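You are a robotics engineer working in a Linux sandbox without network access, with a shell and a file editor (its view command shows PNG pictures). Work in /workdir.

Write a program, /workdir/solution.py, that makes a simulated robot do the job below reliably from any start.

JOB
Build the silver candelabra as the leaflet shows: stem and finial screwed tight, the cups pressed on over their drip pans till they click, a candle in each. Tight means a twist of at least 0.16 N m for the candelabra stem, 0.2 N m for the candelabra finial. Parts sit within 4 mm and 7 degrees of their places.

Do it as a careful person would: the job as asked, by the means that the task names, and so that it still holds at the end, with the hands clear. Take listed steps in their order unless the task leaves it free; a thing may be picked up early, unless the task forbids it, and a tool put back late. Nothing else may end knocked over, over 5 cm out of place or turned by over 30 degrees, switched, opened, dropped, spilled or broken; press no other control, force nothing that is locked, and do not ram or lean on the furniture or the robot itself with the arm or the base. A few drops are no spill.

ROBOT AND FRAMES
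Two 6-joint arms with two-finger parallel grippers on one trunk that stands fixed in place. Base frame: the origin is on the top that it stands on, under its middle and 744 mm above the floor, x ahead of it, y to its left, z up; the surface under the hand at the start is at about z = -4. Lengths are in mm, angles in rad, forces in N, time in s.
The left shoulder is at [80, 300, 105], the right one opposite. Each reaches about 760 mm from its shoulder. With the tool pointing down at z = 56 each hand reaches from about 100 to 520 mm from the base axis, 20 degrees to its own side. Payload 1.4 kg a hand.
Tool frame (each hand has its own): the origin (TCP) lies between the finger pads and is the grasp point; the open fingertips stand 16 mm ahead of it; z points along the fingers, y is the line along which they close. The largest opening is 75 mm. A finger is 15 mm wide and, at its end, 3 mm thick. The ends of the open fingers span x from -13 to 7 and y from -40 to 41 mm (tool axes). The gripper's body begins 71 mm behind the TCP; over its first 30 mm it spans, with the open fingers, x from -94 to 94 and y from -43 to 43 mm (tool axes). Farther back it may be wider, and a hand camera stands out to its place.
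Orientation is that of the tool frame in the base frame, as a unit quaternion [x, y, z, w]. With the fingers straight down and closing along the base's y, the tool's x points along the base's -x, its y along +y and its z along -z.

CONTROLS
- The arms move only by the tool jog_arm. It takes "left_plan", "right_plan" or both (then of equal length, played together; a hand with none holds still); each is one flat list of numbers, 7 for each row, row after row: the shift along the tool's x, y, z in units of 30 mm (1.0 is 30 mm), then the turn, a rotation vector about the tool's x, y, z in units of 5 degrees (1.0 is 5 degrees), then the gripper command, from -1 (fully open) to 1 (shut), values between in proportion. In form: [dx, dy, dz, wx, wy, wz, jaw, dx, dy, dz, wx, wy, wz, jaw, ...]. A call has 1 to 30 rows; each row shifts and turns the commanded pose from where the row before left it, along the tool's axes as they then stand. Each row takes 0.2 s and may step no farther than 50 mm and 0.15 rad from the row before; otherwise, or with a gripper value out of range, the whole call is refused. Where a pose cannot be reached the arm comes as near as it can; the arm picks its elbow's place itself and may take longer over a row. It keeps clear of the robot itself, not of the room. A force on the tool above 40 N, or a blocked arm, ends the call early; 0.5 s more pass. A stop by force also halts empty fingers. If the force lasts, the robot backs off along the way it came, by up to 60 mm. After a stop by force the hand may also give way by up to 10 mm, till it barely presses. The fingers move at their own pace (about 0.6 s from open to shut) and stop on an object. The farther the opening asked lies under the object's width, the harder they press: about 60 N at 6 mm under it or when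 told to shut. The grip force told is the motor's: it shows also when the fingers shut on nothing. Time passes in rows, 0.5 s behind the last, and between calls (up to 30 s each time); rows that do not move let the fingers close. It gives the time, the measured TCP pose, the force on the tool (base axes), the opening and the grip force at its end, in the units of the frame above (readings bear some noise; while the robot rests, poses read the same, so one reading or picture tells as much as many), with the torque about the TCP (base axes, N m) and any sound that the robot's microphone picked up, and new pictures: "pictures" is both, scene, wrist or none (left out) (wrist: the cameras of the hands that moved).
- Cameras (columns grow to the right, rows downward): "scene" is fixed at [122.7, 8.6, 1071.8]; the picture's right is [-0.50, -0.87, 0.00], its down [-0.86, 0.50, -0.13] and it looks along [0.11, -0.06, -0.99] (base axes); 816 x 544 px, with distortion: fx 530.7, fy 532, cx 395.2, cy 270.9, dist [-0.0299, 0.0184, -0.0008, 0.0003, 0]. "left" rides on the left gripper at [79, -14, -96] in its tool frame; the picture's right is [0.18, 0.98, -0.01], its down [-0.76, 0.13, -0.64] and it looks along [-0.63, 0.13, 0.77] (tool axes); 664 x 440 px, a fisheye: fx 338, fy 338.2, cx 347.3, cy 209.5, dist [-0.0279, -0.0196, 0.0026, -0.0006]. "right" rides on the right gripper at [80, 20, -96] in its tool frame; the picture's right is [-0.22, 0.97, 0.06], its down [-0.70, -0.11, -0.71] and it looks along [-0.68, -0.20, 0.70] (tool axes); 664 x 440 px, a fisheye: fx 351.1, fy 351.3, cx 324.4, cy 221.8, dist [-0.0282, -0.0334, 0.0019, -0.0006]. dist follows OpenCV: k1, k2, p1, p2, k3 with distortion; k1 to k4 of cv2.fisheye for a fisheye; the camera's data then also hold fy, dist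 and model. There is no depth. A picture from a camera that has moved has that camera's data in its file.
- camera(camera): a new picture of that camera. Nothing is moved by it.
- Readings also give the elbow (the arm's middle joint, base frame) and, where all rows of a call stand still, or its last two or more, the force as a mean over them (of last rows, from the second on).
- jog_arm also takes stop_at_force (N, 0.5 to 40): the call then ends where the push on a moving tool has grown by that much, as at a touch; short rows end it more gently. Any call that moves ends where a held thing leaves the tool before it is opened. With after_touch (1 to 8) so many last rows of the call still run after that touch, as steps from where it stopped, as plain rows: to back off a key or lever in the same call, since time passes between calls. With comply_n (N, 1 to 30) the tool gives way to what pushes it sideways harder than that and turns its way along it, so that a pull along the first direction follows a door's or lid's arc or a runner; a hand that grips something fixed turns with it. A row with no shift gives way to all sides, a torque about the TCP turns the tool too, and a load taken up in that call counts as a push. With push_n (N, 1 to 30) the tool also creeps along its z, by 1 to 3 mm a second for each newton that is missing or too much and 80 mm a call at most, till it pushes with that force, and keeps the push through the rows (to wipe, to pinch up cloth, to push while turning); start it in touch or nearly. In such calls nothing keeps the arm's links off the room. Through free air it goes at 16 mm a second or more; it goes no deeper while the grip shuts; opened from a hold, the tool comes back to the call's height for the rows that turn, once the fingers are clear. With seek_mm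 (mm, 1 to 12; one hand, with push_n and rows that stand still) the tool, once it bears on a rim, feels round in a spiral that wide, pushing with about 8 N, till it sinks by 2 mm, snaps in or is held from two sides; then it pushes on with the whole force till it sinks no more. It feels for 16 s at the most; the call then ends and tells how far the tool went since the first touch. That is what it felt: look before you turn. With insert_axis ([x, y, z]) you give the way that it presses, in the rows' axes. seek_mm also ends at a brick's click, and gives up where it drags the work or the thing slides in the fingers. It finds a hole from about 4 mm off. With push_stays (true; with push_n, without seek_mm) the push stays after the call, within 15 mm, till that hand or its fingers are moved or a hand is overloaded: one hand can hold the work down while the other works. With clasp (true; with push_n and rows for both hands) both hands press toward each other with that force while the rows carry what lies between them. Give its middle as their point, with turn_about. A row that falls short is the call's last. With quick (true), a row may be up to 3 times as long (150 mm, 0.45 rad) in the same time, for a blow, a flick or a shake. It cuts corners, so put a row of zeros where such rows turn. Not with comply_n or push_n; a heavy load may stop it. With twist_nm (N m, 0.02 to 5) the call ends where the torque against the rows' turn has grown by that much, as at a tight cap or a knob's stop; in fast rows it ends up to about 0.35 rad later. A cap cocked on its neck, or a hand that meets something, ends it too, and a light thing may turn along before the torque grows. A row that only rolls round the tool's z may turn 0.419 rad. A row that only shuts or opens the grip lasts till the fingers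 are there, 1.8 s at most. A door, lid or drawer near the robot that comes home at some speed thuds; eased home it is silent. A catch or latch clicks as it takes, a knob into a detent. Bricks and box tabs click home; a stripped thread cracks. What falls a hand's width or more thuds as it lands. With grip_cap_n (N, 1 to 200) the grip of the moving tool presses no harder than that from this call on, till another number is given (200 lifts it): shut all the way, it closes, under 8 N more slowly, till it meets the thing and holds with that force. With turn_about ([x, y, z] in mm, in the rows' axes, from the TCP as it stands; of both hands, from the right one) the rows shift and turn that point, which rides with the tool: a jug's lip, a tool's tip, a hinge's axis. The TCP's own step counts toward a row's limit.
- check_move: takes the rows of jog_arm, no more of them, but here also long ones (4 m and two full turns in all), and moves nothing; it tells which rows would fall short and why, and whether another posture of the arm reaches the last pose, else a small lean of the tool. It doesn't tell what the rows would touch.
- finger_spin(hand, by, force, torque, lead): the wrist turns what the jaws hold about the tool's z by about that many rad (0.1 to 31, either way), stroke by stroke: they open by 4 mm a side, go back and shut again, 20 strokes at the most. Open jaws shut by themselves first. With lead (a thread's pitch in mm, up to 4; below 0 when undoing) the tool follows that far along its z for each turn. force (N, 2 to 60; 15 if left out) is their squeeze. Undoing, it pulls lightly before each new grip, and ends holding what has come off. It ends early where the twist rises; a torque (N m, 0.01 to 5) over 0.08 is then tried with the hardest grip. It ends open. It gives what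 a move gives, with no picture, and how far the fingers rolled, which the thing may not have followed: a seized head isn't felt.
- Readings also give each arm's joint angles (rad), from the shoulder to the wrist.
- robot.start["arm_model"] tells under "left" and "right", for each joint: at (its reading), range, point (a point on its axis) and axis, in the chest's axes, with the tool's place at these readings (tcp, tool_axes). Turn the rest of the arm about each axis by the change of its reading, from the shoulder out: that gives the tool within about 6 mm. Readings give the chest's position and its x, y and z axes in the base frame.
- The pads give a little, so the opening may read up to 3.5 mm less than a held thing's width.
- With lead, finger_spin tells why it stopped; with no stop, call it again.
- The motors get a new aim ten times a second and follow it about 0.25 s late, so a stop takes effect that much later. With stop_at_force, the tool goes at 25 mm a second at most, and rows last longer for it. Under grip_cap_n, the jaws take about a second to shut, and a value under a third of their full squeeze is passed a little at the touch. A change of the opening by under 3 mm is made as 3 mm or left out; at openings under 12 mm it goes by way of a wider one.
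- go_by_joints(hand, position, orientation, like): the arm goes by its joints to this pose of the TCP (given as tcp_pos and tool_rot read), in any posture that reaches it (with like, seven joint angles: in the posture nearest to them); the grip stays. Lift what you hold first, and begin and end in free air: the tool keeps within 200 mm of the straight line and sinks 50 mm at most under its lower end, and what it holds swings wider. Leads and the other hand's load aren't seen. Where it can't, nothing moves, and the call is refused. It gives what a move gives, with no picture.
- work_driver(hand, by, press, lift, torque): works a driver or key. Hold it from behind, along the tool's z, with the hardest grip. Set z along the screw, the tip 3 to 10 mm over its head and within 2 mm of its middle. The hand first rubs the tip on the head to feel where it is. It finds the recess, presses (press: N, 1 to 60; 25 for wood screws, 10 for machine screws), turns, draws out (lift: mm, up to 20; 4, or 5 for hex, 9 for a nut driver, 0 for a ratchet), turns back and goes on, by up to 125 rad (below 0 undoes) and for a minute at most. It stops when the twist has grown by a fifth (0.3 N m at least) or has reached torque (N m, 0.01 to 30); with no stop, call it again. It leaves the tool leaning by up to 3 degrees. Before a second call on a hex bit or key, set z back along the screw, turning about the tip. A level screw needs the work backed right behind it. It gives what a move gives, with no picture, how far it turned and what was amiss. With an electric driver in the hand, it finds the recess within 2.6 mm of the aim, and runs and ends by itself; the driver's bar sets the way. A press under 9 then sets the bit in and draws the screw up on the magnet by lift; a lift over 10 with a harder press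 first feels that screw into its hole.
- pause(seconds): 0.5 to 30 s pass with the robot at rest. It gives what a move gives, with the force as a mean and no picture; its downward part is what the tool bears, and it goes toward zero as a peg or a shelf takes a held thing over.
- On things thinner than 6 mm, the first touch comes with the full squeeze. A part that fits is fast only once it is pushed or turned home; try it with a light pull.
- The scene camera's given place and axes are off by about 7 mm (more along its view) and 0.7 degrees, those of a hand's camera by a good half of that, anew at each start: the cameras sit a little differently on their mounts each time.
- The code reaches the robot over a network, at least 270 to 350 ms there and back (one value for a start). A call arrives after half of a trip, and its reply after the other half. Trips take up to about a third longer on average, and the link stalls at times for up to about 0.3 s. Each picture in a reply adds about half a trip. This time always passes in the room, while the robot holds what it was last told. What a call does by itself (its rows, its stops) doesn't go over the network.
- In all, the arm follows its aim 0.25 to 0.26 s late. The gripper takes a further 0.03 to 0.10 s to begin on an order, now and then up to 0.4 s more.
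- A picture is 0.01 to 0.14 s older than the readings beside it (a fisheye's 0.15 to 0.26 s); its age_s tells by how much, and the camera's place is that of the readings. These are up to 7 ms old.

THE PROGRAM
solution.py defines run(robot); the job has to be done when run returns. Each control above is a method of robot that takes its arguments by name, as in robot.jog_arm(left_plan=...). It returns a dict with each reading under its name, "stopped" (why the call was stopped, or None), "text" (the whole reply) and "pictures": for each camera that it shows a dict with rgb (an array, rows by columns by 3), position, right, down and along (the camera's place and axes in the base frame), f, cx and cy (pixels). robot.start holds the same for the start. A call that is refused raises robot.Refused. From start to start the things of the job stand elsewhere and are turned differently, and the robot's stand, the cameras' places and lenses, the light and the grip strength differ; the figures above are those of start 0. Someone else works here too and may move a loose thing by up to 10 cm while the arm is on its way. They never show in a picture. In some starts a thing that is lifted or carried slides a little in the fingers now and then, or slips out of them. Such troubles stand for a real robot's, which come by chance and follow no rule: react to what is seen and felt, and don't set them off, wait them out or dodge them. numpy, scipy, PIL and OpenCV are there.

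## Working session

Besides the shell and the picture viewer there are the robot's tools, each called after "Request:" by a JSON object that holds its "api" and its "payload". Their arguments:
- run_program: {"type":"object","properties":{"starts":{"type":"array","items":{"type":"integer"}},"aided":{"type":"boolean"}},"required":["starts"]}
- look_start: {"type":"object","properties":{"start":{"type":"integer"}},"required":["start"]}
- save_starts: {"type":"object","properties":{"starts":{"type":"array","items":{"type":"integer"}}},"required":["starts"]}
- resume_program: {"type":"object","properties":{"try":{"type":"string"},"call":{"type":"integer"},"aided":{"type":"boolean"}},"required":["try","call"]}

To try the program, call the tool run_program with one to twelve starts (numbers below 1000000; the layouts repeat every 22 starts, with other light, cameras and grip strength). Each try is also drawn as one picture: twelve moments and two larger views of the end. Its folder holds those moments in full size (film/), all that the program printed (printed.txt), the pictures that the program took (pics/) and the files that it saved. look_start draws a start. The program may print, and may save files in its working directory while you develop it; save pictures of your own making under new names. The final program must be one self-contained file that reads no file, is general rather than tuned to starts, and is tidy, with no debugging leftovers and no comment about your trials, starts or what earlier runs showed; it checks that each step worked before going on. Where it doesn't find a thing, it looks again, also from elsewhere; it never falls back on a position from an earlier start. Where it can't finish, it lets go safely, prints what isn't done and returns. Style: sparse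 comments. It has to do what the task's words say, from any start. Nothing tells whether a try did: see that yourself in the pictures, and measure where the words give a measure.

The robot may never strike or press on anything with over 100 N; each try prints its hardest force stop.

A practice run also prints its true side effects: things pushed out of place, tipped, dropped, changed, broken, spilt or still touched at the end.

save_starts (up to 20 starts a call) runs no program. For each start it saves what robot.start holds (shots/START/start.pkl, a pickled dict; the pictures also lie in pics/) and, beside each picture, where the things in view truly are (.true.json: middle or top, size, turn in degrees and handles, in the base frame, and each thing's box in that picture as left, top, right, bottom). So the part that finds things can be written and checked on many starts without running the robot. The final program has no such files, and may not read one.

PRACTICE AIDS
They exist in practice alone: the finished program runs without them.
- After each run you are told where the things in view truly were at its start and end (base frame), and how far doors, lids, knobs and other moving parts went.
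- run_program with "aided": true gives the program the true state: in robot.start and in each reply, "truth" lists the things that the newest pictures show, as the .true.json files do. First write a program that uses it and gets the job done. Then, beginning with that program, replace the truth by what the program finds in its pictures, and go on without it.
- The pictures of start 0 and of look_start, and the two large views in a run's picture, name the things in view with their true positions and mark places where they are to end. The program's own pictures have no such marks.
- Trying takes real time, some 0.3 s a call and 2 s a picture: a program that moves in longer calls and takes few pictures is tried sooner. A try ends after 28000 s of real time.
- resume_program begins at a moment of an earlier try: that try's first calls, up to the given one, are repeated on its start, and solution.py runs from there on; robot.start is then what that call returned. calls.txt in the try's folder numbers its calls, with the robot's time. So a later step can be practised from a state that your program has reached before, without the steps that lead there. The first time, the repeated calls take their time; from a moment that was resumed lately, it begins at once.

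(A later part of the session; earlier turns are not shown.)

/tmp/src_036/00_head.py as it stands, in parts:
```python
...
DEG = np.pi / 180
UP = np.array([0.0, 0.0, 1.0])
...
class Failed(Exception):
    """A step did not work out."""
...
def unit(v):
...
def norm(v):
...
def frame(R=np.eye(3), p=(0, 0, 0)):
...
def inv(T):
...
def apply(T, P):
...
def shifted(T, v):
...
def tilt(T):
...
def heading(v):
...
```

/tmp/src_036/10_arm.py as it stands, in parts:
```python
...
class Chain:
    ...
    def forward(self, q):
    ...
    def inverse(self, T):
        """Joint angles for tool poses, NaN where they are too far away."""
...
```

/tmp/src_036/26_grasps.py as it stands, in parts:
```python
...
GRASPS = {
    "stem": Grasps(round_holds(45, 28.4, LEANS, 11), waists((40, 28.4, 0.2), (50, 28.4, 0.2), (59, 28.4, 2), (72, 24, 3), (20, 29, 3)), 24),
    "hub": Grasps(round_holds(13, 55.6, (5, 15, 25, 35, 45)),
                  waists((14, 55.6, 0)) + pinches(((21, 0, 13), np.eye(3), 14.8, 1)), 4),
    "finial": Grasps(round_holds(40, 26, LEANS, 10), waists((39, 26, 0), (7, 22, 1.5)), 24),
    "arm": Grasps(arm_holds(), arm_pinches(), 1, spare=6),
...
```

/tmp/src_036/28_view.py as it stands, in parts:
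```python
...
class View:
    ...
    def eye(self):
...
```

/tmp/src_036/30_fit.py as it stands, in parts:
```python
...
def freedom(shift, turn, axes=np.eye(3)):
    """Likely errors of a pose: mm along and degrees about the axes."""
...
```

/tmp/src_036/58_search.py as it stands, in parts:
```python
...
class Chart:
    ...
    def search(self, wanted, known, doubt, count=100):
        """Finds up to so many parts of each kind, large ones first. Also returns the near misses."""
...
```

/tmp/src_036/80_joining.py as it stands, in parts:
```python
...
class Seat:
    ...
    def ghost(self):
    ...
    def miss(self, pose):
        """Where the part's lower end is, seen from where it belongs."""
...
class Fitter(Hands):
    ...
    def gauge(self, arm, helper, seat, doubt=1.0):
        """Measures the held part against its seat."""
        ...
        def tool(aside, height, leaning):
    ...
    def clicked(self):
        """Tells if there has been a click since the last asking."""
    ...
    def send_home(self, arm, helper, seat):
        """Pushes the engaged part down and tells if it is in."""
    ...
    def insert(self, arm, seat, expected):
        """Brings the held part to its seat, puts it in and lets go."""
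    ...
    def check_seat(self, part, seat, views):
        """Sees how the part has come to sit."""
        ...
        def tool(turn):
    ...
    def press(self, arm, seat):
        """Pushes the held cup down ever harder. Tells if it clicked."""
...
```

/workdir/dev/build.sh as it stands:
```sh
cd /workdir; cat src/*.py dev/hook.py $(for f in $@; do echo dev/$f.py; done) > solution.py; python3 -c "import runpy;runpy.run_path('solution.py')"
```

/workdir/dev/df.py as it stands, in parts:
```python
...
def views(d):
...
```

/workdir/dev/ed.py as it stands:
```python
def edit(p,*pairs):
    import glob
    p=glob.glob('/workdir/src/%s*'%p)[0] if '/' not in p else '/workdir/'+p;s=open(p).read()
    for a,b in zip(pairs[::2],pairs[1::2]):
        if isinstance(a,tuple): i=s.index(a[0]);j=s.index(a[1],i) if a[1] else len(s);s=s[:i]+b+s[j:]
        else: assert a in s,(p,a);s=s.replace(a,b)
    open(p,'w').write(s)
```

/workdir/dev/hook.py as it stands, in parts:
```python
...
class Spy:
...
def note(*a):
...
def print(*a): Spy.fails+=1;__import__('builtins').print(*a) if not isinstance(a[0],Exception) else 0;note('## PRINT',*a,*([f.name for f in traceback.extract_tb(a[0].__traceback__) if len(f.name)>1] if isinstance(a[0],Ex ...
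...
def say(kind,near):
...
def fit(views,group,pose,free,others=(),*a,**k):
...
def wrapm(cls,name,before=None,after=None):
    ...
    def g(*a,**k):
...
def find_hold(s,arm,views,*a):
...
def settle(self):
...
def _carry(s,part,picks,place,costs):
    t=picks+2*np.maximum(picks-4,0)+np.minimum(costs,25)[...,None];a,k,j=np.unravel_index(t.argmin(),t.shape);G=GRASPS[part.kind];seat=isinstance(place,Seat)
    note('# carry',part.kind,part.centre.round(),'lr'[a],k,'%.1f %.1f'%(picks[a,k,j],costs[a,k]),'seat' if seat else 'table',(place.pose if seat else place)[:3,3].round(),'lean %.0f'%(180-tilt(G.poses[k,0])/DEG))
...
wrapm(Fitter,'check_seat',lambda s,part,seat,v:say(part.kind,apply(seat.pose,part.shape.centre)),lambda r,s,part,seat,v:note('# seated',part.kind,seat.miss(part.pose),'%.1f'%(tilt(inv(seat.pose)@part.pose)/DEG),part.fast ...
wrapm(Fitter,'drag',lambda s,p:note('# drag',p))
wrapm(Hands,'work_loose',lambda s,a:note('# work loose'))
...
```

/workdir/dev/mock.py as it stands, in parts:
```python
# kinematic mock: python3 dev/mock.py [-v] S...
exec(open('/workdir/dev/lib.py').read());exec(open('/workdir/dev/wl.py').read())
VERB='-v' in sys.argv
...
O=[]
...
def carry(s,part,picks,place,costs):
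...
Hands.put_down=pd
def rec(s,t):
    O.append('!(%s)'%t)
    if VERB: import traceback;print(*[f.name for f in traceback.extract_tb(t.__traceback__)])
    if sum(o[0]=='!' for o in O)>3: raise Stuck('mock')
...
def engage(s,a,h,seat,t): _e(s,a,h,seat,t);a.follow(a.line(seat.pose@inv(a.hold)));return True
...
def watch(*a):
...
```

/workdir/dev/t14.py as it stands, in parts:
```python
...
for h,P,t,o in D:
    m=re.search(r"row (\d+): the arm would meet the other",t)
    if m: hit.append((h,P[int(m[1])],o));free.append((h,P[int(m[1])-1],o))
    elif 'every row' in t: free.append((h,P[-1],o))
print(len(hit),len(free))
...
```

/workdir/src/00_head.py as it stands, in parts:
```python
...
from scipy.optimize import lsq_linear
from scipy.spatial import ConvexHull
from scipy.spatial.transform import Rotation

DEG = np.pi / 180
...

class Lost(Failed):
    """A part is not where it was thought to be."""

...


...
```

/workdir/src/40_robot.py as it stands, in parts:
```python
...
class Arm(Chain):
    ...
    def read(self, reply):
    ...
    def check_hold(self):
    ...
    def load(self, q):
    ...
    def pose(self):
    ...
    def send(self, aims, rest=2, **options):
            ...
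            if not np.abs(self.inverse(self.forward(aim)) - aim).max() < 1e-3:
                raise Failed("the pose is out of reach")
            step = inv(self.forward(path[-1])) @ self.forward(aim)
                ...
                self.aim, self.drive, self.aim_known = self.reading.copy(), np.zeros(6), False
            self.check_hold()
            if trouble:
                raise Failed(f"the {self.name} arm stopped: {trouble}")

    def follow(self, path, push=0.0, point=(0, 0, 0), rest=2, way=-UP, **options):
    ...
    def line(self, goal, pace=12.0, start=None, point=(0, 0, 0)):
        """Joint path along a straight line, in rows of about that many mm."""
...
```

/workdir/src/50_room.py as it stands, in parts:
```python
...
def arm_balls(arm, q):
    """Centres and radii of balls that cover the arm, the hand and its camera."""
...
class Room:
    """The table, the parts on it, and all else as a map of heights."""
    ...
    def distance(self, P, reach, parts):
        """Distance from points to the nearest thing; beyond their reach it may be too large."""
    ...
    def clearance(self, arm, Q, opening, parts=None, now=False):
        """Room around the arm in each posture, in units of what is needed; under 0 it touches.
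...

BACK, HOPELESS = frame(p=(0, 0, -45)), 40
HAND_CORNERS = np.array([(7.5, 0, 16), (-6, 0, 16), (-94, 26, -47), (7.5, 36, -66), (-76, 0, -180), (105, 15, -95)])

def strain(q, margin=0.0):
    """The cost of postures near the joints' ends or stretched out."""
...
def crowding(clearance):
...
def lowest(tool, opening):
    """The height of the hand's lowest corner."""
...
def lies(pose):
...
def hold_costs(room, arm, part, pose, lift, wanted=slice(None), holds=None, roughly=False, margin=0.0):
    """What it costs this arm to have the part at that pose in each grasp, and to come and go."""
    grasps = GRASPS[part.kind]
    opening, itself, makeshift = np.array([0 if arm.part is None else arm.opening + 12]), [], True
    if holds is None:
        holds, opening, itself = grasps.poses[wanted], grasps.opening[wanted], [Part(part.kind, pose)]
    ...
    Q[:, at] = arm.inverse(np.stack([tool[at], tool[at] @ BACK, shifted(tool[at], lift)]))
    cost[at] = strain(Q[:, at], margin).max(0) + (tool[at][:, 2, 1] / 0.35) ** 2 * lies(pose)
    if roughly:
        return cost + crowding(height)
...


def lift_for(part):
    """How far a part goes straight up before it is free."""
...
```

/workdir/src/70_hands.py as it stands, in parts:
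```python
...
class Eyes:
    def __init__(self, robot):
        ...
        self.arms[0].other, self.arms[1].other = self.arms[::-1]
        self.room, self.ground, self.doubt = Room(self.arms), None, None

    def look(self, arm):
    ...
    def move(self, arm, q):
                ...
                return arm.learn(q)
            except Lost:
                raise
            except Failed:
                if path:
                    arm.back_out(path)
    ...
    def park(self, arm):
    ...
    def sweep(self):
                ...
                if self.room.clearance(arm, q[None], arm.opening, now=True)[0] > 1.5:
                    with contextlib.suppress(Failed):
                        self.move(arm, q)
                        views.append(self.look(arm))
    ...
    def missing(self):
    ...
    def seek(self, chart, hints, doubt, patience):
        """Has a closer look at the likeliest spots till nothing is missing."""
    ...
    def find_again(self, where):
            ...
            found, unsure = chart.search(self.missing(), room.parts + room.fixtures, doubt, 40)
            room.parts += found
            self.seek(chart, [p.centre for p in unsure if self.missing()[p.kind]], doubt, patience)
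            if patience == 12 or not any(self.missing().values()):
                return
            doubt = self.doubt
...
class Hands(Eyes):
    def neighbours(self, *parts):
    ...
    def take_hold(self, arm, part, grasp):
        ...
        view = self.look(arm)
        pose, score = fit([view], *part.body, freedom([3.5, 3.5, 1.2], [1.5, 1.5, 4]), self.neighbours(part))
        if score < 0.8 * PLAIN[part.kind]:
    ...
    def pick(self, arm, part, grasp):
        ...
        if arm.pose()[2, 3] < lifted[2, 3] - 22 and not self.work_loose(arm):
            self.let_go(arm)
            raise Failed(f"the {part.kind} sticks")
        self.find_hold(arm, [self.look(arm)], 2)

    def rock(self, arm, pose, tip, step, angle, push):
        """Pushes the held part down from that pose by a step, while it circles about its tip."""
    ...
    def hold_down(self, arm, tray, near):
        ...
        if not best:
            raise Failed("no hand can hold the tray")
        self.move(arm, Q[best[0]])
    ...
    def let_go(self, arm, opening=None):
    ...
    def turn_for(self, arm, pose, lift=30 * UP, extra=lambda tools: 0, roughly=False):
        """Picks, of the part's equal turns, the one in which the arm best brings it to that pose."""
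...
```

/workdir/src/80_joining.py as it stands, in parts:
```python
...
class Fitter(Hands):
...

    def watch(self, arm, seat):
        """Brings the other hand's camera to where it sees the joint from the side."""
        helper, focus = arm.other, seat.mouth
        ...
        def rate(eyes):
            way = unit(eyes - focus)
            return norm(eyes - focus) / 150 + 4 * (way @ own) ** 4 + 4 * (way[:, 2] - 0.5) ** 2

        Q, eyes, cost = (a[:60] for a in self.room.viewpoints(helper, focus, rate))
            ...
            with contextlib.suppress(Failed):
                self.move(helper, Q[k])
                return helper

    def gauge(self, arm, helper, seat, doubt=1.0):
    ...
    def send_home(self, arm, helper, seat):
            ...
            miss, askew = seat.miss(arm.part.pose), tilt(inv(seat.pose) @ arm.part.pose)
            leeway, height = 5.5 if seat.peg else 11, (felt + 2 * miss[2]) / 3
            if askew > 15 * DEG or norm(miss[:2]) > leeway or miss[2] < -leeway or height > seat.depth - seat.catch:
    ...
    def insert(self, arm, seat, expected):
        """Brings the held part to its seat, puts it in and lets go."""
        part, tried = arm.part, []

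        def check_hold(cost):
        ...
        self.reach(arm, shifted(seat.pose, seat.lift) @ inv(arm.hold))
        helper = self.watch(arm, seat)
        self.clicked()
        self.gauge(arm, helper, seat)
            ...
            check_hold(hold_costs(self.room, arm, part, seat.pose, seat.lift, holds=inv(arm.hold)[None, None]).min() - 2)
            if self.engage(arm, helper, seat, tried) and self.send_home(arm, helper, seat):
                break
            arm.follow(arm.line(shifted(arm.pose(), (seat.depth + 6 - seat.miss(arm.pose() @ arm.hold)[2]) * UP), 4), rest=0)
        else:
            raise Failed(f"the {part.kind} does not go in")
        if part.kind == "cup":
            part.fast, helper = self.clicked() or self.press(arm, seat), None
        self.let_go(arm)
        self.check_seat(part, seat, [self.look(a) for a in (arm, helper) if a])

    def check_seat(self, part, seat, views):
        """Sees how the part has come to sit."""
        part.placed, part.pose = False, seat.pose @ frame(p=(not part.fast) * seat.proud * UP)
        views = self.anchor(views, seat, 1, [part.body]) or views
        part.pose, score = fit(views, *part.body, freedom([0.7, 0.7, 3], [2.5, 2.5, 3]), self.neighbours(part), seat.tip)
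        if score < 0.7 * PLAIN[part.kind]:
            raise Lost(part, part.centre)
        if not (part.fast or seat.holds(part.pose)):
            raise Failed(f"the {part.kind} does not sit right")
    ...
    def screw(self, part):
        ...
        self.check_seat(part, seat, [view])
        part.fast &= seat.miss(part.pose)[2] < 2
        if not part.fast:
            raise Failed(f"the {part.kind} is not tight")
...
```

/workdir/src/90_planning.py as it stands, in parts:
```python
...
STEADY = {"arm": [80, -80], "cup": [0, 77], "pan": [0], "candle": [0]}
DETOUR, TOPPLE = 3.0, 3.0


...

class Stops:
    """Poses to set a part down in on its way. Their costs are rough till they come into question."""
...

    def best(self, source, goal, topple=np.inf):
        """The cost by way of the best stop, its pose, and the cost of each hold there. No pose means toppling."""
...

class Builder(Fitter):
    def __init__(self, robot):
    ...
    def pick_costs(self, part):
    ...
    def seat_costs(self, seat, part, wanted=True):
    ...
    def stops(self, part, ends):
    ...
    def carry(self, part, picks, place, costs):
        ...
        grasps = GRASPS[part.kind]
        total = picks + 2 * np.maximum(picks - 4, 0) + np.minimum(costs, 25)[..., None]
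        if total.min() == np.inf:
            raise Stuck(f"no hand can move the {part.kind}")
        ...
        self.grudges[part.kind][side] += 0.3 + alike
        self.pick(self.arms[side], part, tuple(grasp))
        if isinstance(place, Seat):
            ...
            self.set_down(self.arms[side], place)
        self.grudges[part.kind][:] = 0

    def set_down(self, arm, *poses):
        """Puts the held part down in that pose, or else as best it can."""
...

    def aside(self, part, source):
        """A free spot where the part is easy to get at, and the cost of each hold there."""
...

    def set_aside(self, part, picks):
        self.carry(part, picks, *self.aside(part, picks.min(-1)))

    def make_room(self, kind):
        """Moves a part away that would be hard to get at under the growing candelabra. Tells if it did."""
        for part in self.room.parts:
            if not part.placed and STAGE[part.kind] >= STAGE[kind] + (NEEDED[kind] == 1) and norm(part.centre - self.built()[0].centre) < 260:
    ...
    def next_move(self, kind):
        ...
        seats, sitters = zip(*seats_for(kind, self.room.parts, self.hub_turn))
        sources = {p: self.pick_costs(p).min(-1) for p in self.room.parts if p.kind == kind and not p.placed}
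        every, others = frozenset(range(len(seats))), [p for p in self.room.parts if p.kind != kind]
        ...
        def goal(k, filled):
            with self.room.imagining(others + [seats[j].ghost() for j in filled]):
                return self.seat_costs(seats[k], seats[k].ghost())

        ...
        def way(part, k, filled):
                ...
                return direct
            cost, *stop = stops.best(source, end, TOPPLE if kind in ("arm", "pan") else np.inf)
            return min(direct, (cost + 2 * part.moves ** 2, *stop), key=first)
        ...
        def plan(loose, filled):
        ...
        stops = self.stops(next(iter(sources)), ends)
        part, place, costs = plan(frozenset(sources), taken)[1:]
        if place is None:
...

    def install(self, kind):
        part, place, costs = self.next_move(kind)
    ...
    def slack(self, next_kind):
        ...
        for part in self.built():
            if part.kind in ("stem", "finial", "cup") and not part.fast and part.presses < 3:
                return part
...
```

Request:
{"api": "run_program", "payload": {"starts": [0], "aided": true}}

```text
start 0: the program ran to its end; ended at 173 s after 448 calls; force stops 0; side effects: none; picture: runs/038_start0/film.png
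truly, at the start (base frame, mm): candelabra foot middle [420.0, -33.0, 19.0], turned -105.0 degrees; candelabra hub middle [129.0, -17.0, 7.0], turned -159.0 degrees; candelabra arm middle [308.0, 127.0, 9.0], turned 5.0 degrees; drip pan middle [222.0, -205.0, 17.0], turned 53.0 degrees; red candle middle [224.0, -328.0, 51.0], turned 178.0 degrees; candelabra arm middle [220.0, 199.0, 11.0], turned -106.0 degrees; drip pan middle [302.0, -203.0, 17.0], turned 6.0 degrees; red candle middle [307.0, -355.0, 51.0], turned -177.0 degrees; candelabra arm middle [297.0, 265.0, 15.0], turned -109.0 degrees; drip pan middle [382.0, -200.0, 17.0], turned -7.0 degrees; red candle middle [387.0, -352.0, 51.0], turned 108.0 degrees; candelabra arm middle [617.0, 263.0, 5.0], turned -153.0 degrees; drip pan middle [462.0, -197.0, 17.0], turned 87.0 degrees; red candle middle [467.0, -349.0, 51.0], turned -44.0 degrees; candelabra stem middle [441.0, 84.0, 11.0], turned -153.0 degrees; candelabra finial middle [156.0, 282.0, 9.0], turned 59.0 degrees
truly, at the end (base frame, mm): candelabra foot middle [420.0, -33.0, 19.0], turned -105.0 degrees; candelabra hub middle [129.0, -17.0, 7.0], turned -159.0 degrees; candelabra arm middle [308.0, 127.0, 9.0], turned 5.0 degrees; red candle middle [224.0, -328.0, 51.0], turned 178.0 degrees; candelabra arm middle [220.0, 199.0, 11.0], turned -106.0 degrees; drip pan middle [302.0, -203.0, 17.0], turned 6.0 degrees; red candle middle [307.0, -355.0, 51.0], turned -177.0 degrees; candelabra arm middle [297.0, 265.0, 15.0], turned -109.0 degrees; drip pan middle [382.0, -200.0, 17.0], turned -7.0 degrees; red candle middle [387.0, -352.0, 51.0], turned 108.0 degrees; candelabra arm middle [617.0, 263.0, 5.0], turned -153.0 degrees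; drip pan middle [462.0, -197.0, 17.0], turned 87.0 degrees; red candle middle [467.0, -349.0, 51.0], turned -44.0 degrees; candelabra stem middle [441.0, 84.0, 11.0], turned -153.0 degrees; candelabra finial middle [156.0, 282.0, 9.0], turned 59.0 degrees; candle cup middle [183.0, -120.0, 9.0], turned -32.0 degrees
```

```bash
cd /workdir; export OMP_NUM_THREADS=1; cat > /tmp/p.py <<'EOF'
exec(open('/workdir/dev/lib.py').read());import re,collections
D=pickle.load(open('runs/038_start0/self.pkl','rb'));L,R=Chain('left'),Chain('right')
print(collections.Counter(re.sub(r'[\d.]+','#',d[1])[:110] for d in D).most_common(4))
X=[]
for P,t,oq,oa in D:
    m=re.search(r'row (\d+)',t);row=int(m[1]) if m and 'every row' not in t else 99
    if row<19: continue
    To=R.forward(oq)
    for k in range(18,min(row,29)+1): X.append((inv(To)@L.forward(P[k]),k==row))
T=np.array([x[0] for x in X]);y=np.array([x[1] for x in X]);print(len(y),y.sum())
pickle.dump((T,y),open('/tmp/hh.pkl','wb'))
d=norm(apply(T,10*UP)-10*UP)
for lo in range(10,120,10): m=(d>=lo)&(d<lo+10);print(lo,m.sum(),y[m].sum())
EOF
python3 /tmp/p.py | cut -c1-700
```

```text
[('every row is in reach', 423), ('left hand would fall short: row #, #, #, #, #, #, #, #, #, #, # (row #: the arm would meet the other arm; shor', 5), ('left hand would fall short: row #, #, #, #, #, #, # (row #: the arm would meet the other arm; short by # mm an', 1), ('left hand would fall short: row #, #, #, #, #, #, #, # (row #: the arm would meet the other arm; short by # mm', 1)]
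5121 10
10 453 2
20 767 1
30 929 4
40 914 2
50 757 0
60 472 0
70 292 1
80 207 0
90 140 0
100 81 0
110 32 0
```

```bash
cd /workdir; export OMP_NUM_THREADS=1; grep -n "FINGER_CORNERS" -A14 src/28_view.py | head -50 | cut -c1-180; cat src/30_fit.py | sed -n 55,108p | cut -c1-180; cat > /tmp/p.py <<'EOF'
exec(open('/workdir/dev/lib.py').read())
T,y=pickle.load(open('/tmp/hh.pkl','rb'))
for t in T[y]: print('ang %.0f'%(tilt(t)/DEG),'tips %.0f'%norm(apply(t,10*UP)-10*UP),'cam-cam %.0f'%norm(apply(t,(88,-17,-106))-[88,17,-106]),'body-body %.0f'%norm(apply(t,(-44,0,-80))-[-44,0,-80]),'cam-body %.0f %.0f'%(norm(apply(t,(88,-17,-106))-[-44,0,-80]),norm(apply(t,(-44,0,-80))-[88,17,-106])))
rng=np.random.default_rng(0);L,R=Chain('left'),Chain('right');N=200000
P=rng.uniform([150,-350,60],[450,350,250],(N,3));Ts=[]
for a in (L,R):
    T=frame(Rotation.random(N,rng=rng).as_matrix(),P);Ts.append(T)
ok=np.ones(N,bool)
for a,T in zip((L,R),Ts): ok&=(strain(a.inverse(T))<.3)&(strain(a.inverse(T@BACK))<.5)&(lowest(T,20)>30)&(T[:,2,2]<.2)
A,B=Ts[0][ok],Ts[1][ok];rel=inv(A)@B;ang=tilt(rel)/DEG;print(ok.sum(),np.histogram(ang,range(0,181,15))[0])
for lo,hi in((60,90),(90,120),(120,150),(150,180)): m=(ang>lo)&(ang<hi);print(lo,np.histogram(heading(-rel[m][:,:3,2])/DEG,range(-180,181,30))[0])
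EOF
python3 /tmp/p.py
```

```text
29:FINGER_CORNERS = np.array([(x, y, z) for z, far, thick in ((16, -6, 3), (-50, -80, 28), (-66, -80, 28))
30-                           for x in (far, 7.5) for y in (0, thick)])
31:FINGERS = {side: Block(FINGER_CORNERS * [1, side, 1]) for side in (-1, 1)}
32-PALM = Block(list(itertools.product((-94, 12), (-62, 62), (-60, -110))))
33-
34-
35-def hand_bodies(tool, opening):
36-    return [(FINGERS[s], tool @ frame(p=(0, s * opening / 2, 0))) for s in (-1, 1)] + [(PALM, tool)]
37-
38-
39-def concealed(P, eye, bodies, slack=1.0):
40-    return np.any([np.zeros(len(P), bool)] + [s.hides(apply(inv(T), P), apply(inv(T), eye), slack) for s, T in bodies], 0)
41-
42-
43-class View:
44-    """A picture of a hand's camera."""
45-


def freedom(shift, turn, axes=np.eye(3)):
    """Likely errors of a pose: mm along and degrees about the axes."""
    sigma = np.r_[np.broadcast_to(shift, 3), np.broadcast_to(turn, 3) * DEG]
    return (np.kron(np.eye(2), axes) * sigma)[:, sigma > 0]


def fit(views, group, pose, free, others=(), centre=None, stages=(2.0, 1.2, 0.8, 0.7), thin=1):
    """Fits a rigid group of (shape, offset) to the views. Returns the pose and a score of 0 to 1."""
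    if isinstance(group, Shape):
        group = [(group, np.eye(4))]
    if centre is None:
        centre = np.mean([apply(offset, shape.centre) for shape, offset in group], axis=0)
    rng, size = np.random.default_rng(0), free.shape[1]
    x, score = np.zeros(size), 0.0
    for stage, sigma in enumerate(stages):
        now = displaced(pose, free @ x, apply(pose, centre))
        reach, spacing = (24, 10, 6)[min(stage, 2)] if size else 4, thin * (2 if sigma > 1 else 1)
        tables, rates, weights = [], [], []
        for view in views:
            bodies = [(shape, now @ offset) for shape, offset in group]
            P, T, w = visible_edges(view, bodies, [*others, *view.clutter], spacing)
            if not len(P):
                continue
            peaks, n, length, seen = edge_profiles(view, P, T, reach)
            grad = np.stack([((view.project(P + e / 2) - view.project(P - e / 2)) * n).sum(1) for e in np.eye(3)], 1)
            tables.append(peaks[seen])
            rates.append((np.c_[grad, np.cross(P - apply(now, centre), grad)] @ free)[seen])
            weights.append((w * np.minimum(length, 1))[seen])
        if sum(map(len, weights)) < 8:
            return pose, 0.0
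        table, J, w = spread(np.vstack(tables), sigma), np.vstack(rates), np.concatenate(weights)
        w, J = np.float32(w / max(w.sum(), 60 / spacing)), np.float32(4 * J.T)
        starts = np.arange(len(w), dtype=np.int32) * table.shape[1]

        def support(steps):
            at = np.clip(steps.astype(np.float32) @ J + (4 * reach + 0.5), 0, 8 * reach).astype(np.int32)
            return table.ravel()[at + starts] @ w

        # An annealed swarm, whose steps move the edges by about the same amount in all directions.
        swarm = np.zeros((1, size))
        stiffness = (J * w) @ J.T / 16
        for pixels in np.geomspace(reach / 4, sigma / 10, 9) if size else ():
            shake = np.linalg.cholesky(np.linalg.inv(stiffness / pixels ** 2 + np.eye(size) * reach / 4 / pixels))
            trial = swarm[rng.integers(len(swarm), size=500)] + rng.standard_normal((500, size)) @ shake.T
            trial = np.vstack([swarm, trial])
            swarm = trial[np.argsort(0.003 * ((trial + x) ** 2).sum(1) - support(trial))[:25]]
        x, score = x + swarm[0], float(support(swarm[:1])[0])
    return displaced(pose, free @ x, apply(pose, centre)), score


def evidence(views, group, pose, others=()):
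    return fit(views, group, pose, np.zeros((6, 0)), others, stages=(0.8,))[1]
ang 64 tips 36 cam-cam 290 body-body 65 cam-body 197 177
ang 74 tips 19 cam-cam 273 body-body 43 cam-body 173 158
ang 58 tips 40 cam-cam 107 body-body 45 cam-body 150 155
ang 62 tips 34 cam-cam 161 body-body 59 cam-body 159 170
ang 65 tips 41 cam-cam 291 body-body 67 cam-body 168 174
ang 60 tips 15 cam-cam 206 body-body 49 cam-body 147 183
ang 53 tips 37 cam-cam 184 body-body 70 cam-body 162 188
ang 62 tips 25 cam-cam 264 body-body 60 cam-body 178 155
ang 66 tips 78 cam-cam 281 body-body 94 cam-body 190 207
ang 61 tips 45 cam-cam 228 body-body 66 cam-body 174 171
934 [ 10  51 101 145 195 170 144  71  30  13   4   0]
60 [40 59 43 49 34 22 15  5  3 19 33 43]
90 [23 26 32 38 16 12  5  2  1  8 21 31]
120 [5 5 7 8 3 0 1 1 0 3 5 5]
150 [1 1 0 1 0 0 0 0 0 0 0 1]
```

```bash
cd /workdir; export OMP_NUM_THREADS=1; cp -r src /tmp/src_037; cat > /tmp/e.py <<'EOF'
exec(open('/workdir/dev/ed.py').read())
edit('00','''class Lost(Failed):''','''class Blocked(Failed):
    """An arm cannot go where it was to."""


class Lost(Failed):''')
edit('40','raise Failed(','raise Blocked(',
'''            self.check_hold()
            if trouble:
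''','''                if "held thing" in trouble:
                    self.read(self.robot.pause(seconds=1.5))
            self.check_hold()
            if trouble:
''')
edit('50','raise Failed(','raise Blocked(',
'''    cost[at] = strain(Q[:, at], margin).max(0) + (tool[at][:, 2, 1] / 0.35) ** 2 * lies(pose)
''','''    roll = abs(tool[at][:, 2, 1]) * lies(pose)
    cost[at] = strain(Q[:, at], margin).max(0) + (roll / 0.35) ** 2 + 100 * np.maximum(roll - 0.75, 0)
''',
'''def lift_for(part):''','''def passing_cost(giver, given, taken, width):
    """The cost of passing a part from hand to hand between those tool poses."""
    other, pads = inv(given) @ taken, [np.vstack([(PADS + [0, half, 0]) * [1, s, 1] for s in (-1, 1)]) for half in (width / 2, width / 2 + 6)]
    gap = cdist(apply(other, pads[1]).reshape(-1, 3), pads[0]).reshape(*other.shape[:-2], -1).min(-1)
    crossed = np.maximum(giver.side * other[..., 1, 2], 0) ** 2 + np.maximum(-giver.side * other[..., 2, 1], 0) ** 2
    return DETOUR + (24 / (gap + 1)) ** 3 + ((tilt(other) - 1.75) / 0.55) ** 2 + 3 * crossed


def lift_for(part):''',
'''BACK, HOPELESS = frame(p=(0, 0, -45)), 40
''','''BACK, DETOUR, HOPELESS = frame(p=(0, 0, -45)), 3.0, 40
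PADS = np.array([(7.5, 0, 16), (-6, 0, 16), (7.5, 4, 2), (-15, 4, 2), (7.5, 10, -14), (-12, 10, -14), (-31, 10, -14)])
''')
edit('00','from scipy.spatial import ConvexHull\n','from scipy.spatial import ConvexHull\nfrom scipy.spatial.distance import cdist\n')
edit('70','''            except Lost:
                raise
            except Failed:
                if path:''','''            except Blocked:
                if path:''','suppress(Failed)','suppress(Blocked)',
'''raise Failed("no hand can hold the tray")''','''raise Blocked("no hand can hold the tray")''',
'''        self.room, self.ground, self.doubt = Room(self.arms), None, None
''','''        self.room, self.ground, self.doubt, self.hints = Room(self.arms), None, None, []
''',
'''            room.parts += found
            self.seek(chart, [p.centre for p in unsure if self.missing()[p.kind]], doubt, patience)
''','''            room.parts += found
            hints, self.hints = self.hints + unsure, [p for p in unsure if p.merit > 1.1]
            self.seek(chart, [p.centre for p in hints if self.missing()[p.kind]], doubt, patience)
''',
'''        grasps = GRASPS[part.kind]
        self.park(arm.other)
        arm.jaw''','''        grasps, free = GRASPS[part.kind], freedom(4, 2.5)
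        if arm.other.part is not part:
            free = freedom([3.5, 3.5, 1.2], [1.5, 1.5, 4])
            self.park(arm.other)
        arm.jaw''',
'''fit([view], *part.body, freedom([3.5, 3.5, 1.2], [1.5, 1.5, 4]), self.neighbours(part))''','''fit([view], *part.body, free, self.neighbours(part))''',
'''    def rock(self''','''    def meeting(self, arm, goal):
        """The best way to pass the held part to the other hand: its cost, this arm's posture and the other's grasp."""
        room, taker, grasps, count = self.room, arm.other, GRASPS[arm.part.kind], 4000
        holds = arm.hold @ grasps.poses[grasps.proper]
        cost = goal[grasps.proper, None] + passing_cost(arm, np.eye(4), holds, arm.opening)
        choices = np.unravel_index(np.argsort(cost, None)[:40], cost.shape)
        Q = room.rng.uniform([0.2, 0, 1.9, -0.5, 0.7, -1.85], [1.4, 0, 1.9, 1.2, 2.45, 1.85], (count, 6))
        given = frame(arm.forward(Q)[:, :3, :3], room.rng.uniform([130, -400, 70], [500, 400, 330], (count, 3)))
        given = given[strain(arm.inverse(given @ BACK)) < 2, None]
        taken = given @ holds[choices]
        postures = [np.broadcast_to(a.inverse(tool @ back), (len(given), 40, 6))
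                    for back in (np.eye(4), BACK) for a, tool in ((arm, given), (taker, taken))]
        others = [p for p in room.parts if p is not arm.part]
        cost = cost[choices] + sum(map(strain, postures)) + given[..., 2, 3] / 200
        cost += crowding(room.distance(given[..., :3, 3], 100, others) / 40) + crowding((lowest(taken, 20) - room.table) / 15)
        best = np.unravel_index(np.argsort(cost, None)[:min(200, (cost < np.inf).sum())], cost.shape)
        if not len(best[0]):
            return np.inf, None, None
        cost = cost[best] + sum(crowding(room.clearance(a, q[best], arm.opening + 12, others) - 1) for a, q in zip([arm, taker] * 2, postures))
        (mine, radii), (theirs, _) = arm_balls(arm, postures[0][best]), arm_balls(taker, postures[1][best])
        cost += crowding((norm(mine[:, :, None] - theirs[:, None]) - radii[:, None] - radii).min((1, 2)) / 8 - 3)
        k = cost.argmin()
        return cost[k], postures[0][best][k], tuple(c[best[1][k]] for c in choices)

    def hand_over(self, arm, posture, grasp):
        part, taker = arm.part, arm.other
        part.moves += 1
        self.move(arm, posture)
        self.find_hold(arm, [self.look(arm)])
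        try:
            self.take_hold(taker, part, grasp)
        except Lost:
            raise Failed(f"the other hand misses the {part.kind}") from None
        self.let_go(arm)
        self.park(arm)
        self.find_hold(taker, [self.look(taker)], 2)

    def rock(self''')
edit('80','suppress(Failed)','suppress(Blocked)',
'''                except Failed:
                    snug''','''                except Blocked:
                    snug''',
'''        except Lost:
            raise
        except Failed:
            arm.settle()''','''        except Blocked:
            arm.settle()''',
'''        with contextlib.suppress(Blocked):
            for _ in range(30):''','''        with contextlib.suppress(Failed):
            for _ in range(30):''',
'''leeway, height = 5.5 if seat.peg else 11,''','''leeway, height = 5.5 if seat.peg else 6.5 if seat.kind == "cup" else 11,''',
('''            if self.engage(arm, helper, seat, tried) and''','''        self.let_go(arm)
        self.check_seat(part, seat, [self.look(a)'''),
'''            if self.engage(arm, helper, seat, tried) and self.send_home(arm, helper, seat):
                if part.kind != "cup":
                    break
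                part.fast, helper = self.clicked() or self.press(arm, seat), None
                if part.fast or part.presses > 1:
                    break
            arm.follow(arm.line(shifted(arm.pose(), (seat.depth + 6 - seat.miss(arm.pose() @ arm.hold)[2]) * UP), 4), rest=0)
            if helper is None or len(tried) % 2 == 0:
                helper = self.watch(arm, seat, watched)
                self.gauge(arm, helper, seat)
        else:
            raise Failed(f"the {part.kind} does not go in")
''',
'''        part, tried = arm.part, []
''','''        part, tried, watched = arm.part, [], []
''','''        helper = self.watch(arm, seat)
        self.clicked()''','''        helper = self.watch(arm, seat, watched)
        self.clicked()''',
'''    def watch(self, arm, seat):
        """Brings the other hand's camera to where it sees the joint from the side."""''',
'''    def watch(self, arm, seat, watched):
        """Brings the other hand's camera to where it sees the joint from a new side."""''',
'''            return norm(eyes - focus) / 150 + 4 * (way @ own) ** 4 + 4 * (way[:, 2] - 0.5) ** 2
''','''            stale = sum(np.maximum(0.7 - norm(way - old), 0) for old in watched)
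            return norm(eyes - focus) / 150 + 4 * (way @ own) ** 4 + 4 * (way[:, 2] - 0.5) ** 2 + 3 * stale
''',
'''                self.move(helper, Q[k])
                return helper''','''                self.move(helper, Q[k])
                watched.append(unit(eyes[k] - focus))
                return helper''',
'''        part.pose, score = fit(views, *part.body, freedom([0.7, 0.7, 3], [2.5, 2.5, 3]), self.neighbours(part), seat.tip)
''','''        pose, score = fit(views, *part.body, freedom([0.7, 0.7, 3], [2.5, 2.5, 3]), self.neighbours(part), seat.tip)
        sight = unit(part.centre - views[0].eye) * (len(views) == 1)
        part.pose = shifted(pose, -np.clip((pose - part.pose)[:3, 3] @ sight, -2.5, 2.5) * sight)
''','''part.fast &= seat.miss(part.pose)[2] < 2
''','''part.fast &= seat.miss(part.pose)[2] < 0.6 * seat.proud
''')
edit('90','''DETOUR, TOPPLE = 3.0, 3.0
''','',
('''    def best(self, source, goal, topple''','''class Builder'''),'''    def best(self, source, goal):
        """The cost by way of the best stop, its pose, and the cost of each hold there."""
        if self.costs is None:
            self.costs = np.array([self.cost(pose, True) for pose in self.poses])
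        while True:
            there, onward = ((effort(self.costs) + end[:, self.wanted]).min((1, 2)) for end in (source, goal))
            total = there + np.minimum(onward, HOPELESS) + self.fees
            k = total.argmin()
            if self.exact[k]:
                costs = np.full(source.shape, np.inf)
                costs[:, self.wanted] = self.costs[k]
                return total[k], self.poses[k], costs
            self.costs[k], self.exact[k] = self.cost(self.poses[k], False), True


''',
'''class Stops:''','''def effort(costs):
    """Awkward holds count more than in proportion."""
    return costs + 2 * np.maximum(costs - 4, 0)


@functools.cache
def passing(giver, kind, hold):
    """For each hold of the giving hand, the cost of passing the part to that hold of the other."""
    grasps = GRASPS[kind]
    return np.float32(passing_cost(giver, grasps.poses, grasps.poses[hold, 0], grasps.width[hold]).min(1))


class Stops:''',
'''        total = picks + 2 * np.maximum(picks - 4, 0) + np.minimum(costs, 25)[..., None]
''','''        total = effort(picks) + np.minimum(costs, HOPELESS)[..., None]
''',
('''        self.pick(self.arms[side], part, tuple(grasp))''','''        self.grudges[part.kind][:] = 0'''),
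'''        arm, expected = self.arms[side], costs[side, grasp[0]]
        self.pick(arm, part, tuple(grasp))
        if isinstance(place, Seat):
            self.insert(self.better_hand(arm, place), place, expected)
        else:
            self.set_down(arm, place)
''',
'''    def set_down(self''','''    def better_hand(self, arm, seat):
        """Passes the held part to the other hand if that makes it easier to seat. Returns the hand that has it."""
        cost = self.turn_for(arm, seat.pose, seat.lift, functools.partial(self.awkwardness, arm, seat))
        if cost > DETOUR:
            other, *meeting = self.meeting(arm, self.seat_costs(seat, arm.part)[self.arms.index(arm.other)])
            if other < min(cost + cost ** 2 / 4, 20):
                self.hand_over(arm, *meeting)
                return arm.other
        return arm

    def or_passed(self, kind, goal):
        """The cost of each hold, if the part may also be passed to the other hand."""
        return np.minimum(goal, [np.min([passing(arm, kind, k) + costs[k] + 1.5 for k in np.argsort(costs)[:16]], 0)
                                 for arm, costs in zip(self.arms, goal[::-1])])

    def set_down(self''',
('''    def aside(self''','''    def make_room'''),'''    def set_aside(self, part, picks):
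        """Takes the part to a free spot where it is easy to get at."""
        ends = [effort(picks).min(-1), np.where([GRASPS[part.kind].proper] * 2, GRASPS[part.kind].cost, np.inf)]
        self.carry(part, picks, *self.stops(part, ends).best(*ends)[1:])

''',
'''{p: self.pick_costs(p).min(-1) for p''','''{p: effort(self.pick_costs(p)).min(-1) for p''',
'''                return self.seat_costs(seats[k], seats[k].ghost())''','''                return self.or_passed(kind, self.seat_costs(seats[k], seats[k].ghost()))''',
'''stops.best(source, end, TOPPLE if kind in ("arm", "pan") else np.inf)''','''stops.best(source, end)''',
('''        part, place, costs = plan(frozenset''','''    def install'''),'''        return plan(frozenset(sources), taken)[1:]

''',
'''part.presses < 3''','''part.presses < 4''',
'''                with contextlib.suppress(Failed):
                    self.let_go(arm)''','''                with contextlib.suppress(Blocked):
                    self.let_go(arm)''',
'''                with contextlib.suppress(Failed):
                    arm.follow(''','''                with contextlib.suppress(Blocked):
                    arm.follow(''')
for f in('dev/hook.py','dev/mock.py'): edit(f,'picks+2*np.maximum(picks-4,0)+np.minimum(costs,25)','effort(picks)+np.minimum(costs,40)')
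edit('dev/hook.py','''wrapm(Fitter,'drag',''','''wrapm(Hands,'meeting',after=lambda r,s,a,g:note('# meeting %.1f'%r[0],r[2],r[1] is not None and a.forward(r[1])[:3,3]))
wrapm(Hands,'hand_over',after=lambda r,s,a,*_:(note('# passed',a.other.width),say(a.other.part.kind,a.other.part.centre)))
wrapm(Fitter,'drag',''')
edit('dev/mock.py','''def rec(s,t):''','''_m=Hands.meeting
def meeting(s,a,g):
    t=time.time();r=_m(s,a,g);O.append('M%.0f'%r[0])
    if r[2]:
        G=GRASPS[a.part.kind];T=a.hold@G.poses[r[2]];rb.w=G.width[r[2][0]]
        if VERB: print('   meet',a.forward(r[1])[:3,3],r[2],'goal %.1f pass %.1f ang %.0f cpu %.1f'%(g[r[2][0]],passing_cost(a,np.eye(4),T,a.opening),tilt(T)/DEG,time.time()-t))
    return r
Hands.meeting=meeting;wrapm(Hands,'hand_over',lambda *a:O.append('H'))
def rec(s,t):''')
EOF
python3 /tmp/e.py; sh dev/build.sh xr; (timeout 550 python3 dev/mock.py -v 9 > /tmp/m9.txt 2>&1 &) ; timeout 550 python3 dev/mock.py -v 5 2>&1 | grep -v "^pan\|^candle\|^stem\|^hub\|^finial" | cut -c1-300; sleep 25; grep -v "^pan\|^candle\|^stem\|^hub\|^finial" /tmp/m9.txt | cut -c1-300
```

```text
arm [482.72 284.17  11.74] l 398 pick 0.2 place 0.9 seat [ 290.69 -118.05  141.53] lean 67 cpu 123
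arm [291.99 171.89  17.93] l 189 pick 0.2 place 3.0 seat [288.92 -89.12 141.54] lean 71 cpu 130
arm [423.97 -34.01   9.12] r 426 pick 0.6 place 0.2 table [ 152.16 -280.44    7.96] lean 71 cpu 135
arm [ 183.   -253.      9.56] r 189 pick 0.4 place 0.4 seat [259.98 -90.88 141.37] lean 71 cpu 140
arm [159.85 210.95  19.76] r 805 pick 0.9 place 6.6 seat [ 261.75 -119.82  141.35] lean 89 cpu 143
     r 805 tilt89 roll65 ['self -2.1 sinf', 'self -1.2 sinf', 'self -3.2 sinf'] [-0.11  0.61  2.11  1.94  0.39 -1.09]
   meet [408.2  107.44 107.82] (np.int64(79), np.int64(0)) goal 0.4 pass 5.2 ang 114 cpu 0.2
cup [ 264.36 -409.78   13.61] r 8 pick 0.5 place 0.8 seat [339.09 -32.26 164.8 ] lean 57 cpu 168
cup [ 510.79 -171.16   15.07] r 16 pick 0.7 place 1.8 seat [202.97 -40.59 163.96] lean 80 cpu 175
cup [480.97 -68.71  13.64] r 14 pick 2.8 place 1.1 seat [ 347.42 -168.39  164.74] lean 72 cpu 182
cup [ 317.95 -470.4    16.01] r 105 pick 1.5 place 0.0 table [ 440.99 -138.49   10.06] lean 72 cpu 187
cup [ 441.   -157.     13.98] r 6 pick 0.2 place 0.8 seat [ 211.29 -176.71  163.9 ] lean 53 cpu 190
5 cpu199 t1159 stR l100 drag[ 276. -104.   24.] r170 huR fiL r135 arL arL arR_ arR arR[1,7] M6 H paR paR paR paR cuR p55 cuR p80 cuR p72 cuR_ cuR p55 caR caR caR caR
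cup [ 335.83 -389.77   11.95] r 6 pick 0.3 place 0.0 table [ 171.53 -189.34    8.75] lean 53 cpu 75
cup [ 409.88 -430.04    9.09] r 42 pick 2.4 place 0.0 table [ 216.49 -263.34    8.75] lean 117 cpu 89
arm [378.81  -1.37  20.94] l 630 pick 0.4 place 2.1 seat [ 357.4  -330.53  139.82] lean 86 cpu 111
arm [323.52 -88.17  17.07] l 1129 pick 0.9 place 7.7 seat [ 350.81 -358.77  139.85] lean 71 cpu 118
/workdir/src/50_room.py:89: RuntimeWarning: invalid value encountered in cast
  at = ((P - [*self.CORNER, self.table]) / self.CELL).astype(int)
     l 1129 tilt71 roll33 ['self nan sinf', 'self nan sinf', 'self nan sinf'] [0.91  nan  nan  nan 0.35 1.94]
   meet [476.49 169.66 277.56] (np.int64(108), np.int64(0)) goal 1.9 pass 6.5 ang 142 cpu 0.2
arm [ 457.2  -221.9     8.73] r 198 pick 1.2 place 0.2 table [ 310.38 -158.98    6.65] lean 60 cpu 124
arm [ 287.   -193.      8.25] r 433 pick 0.5 place 2.9 seat [ 329.17 -323.94  139.63] lean 60 cpu 129
arm [166.   45.    7.7] l 1098 pick 1.6 place 8.6 seat [ 322.58 -352.17  139.67] lean 90 cpu 133
     l 1098 tilt90 roll-34 ['self nan sinf', 'self nan sinf', 'self nan sinf'] [ 1.26   nan   nan   nan  1.33 -2.54]
   meet [357.15 105.09 117.82] (np.int64(79), np.int64(0)) goal 0.6 pass 6.5 ang 128 cpu 0.2
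cup [ 169.   -171.     12.67] r 6 pick 0.2 place 0.5 seat [ 257.94 -392.18  162.3 ] lean 53 cpu 159
cup [ 219.   -245.     12.67] r 6 pick 0.2 place 0.5 seat [ 421.77 -290.4   162.99] lean 53 cpu 172
cup [   4.53 -507.13   12.06] r 6 pick 0.6 place 0.6 seat [ 390.74 -423.21  163.16] lean 53 cpu 182
cup [ 400.53 -668.21    9.44] r 110 pick 7.0 place 0.0 table [ 277.47 -180.25    8.75] lean 90 cpu 200
     r 110 tilt11 roll-1 ['pan tray 0.7 s0.0', 'cup 2.5 s0.0', 'cup 2.5 s0.0'] [-0.69  0.86  1.04  1.17  1.76 -1.81]
cup [ 259.   -179.     12.67] l 10 pick 0.4 place 0.8 seat [ 288.97 -259.38  162.13] lean 61 cpu 202
9 cpu212 t1419 stR_ stL r45 cuR_ drag[ 341. -342.   22.] r170 cuR_ huR_ huR fiR_ fiR r135 arL arL[1,8] M11 H arR_ arR arL[2,9] M8 H paR paR paR paR cuR p54 cuR p51 cuR p53 cuR_[7,0] cuL p63 caR caR caR caR
```

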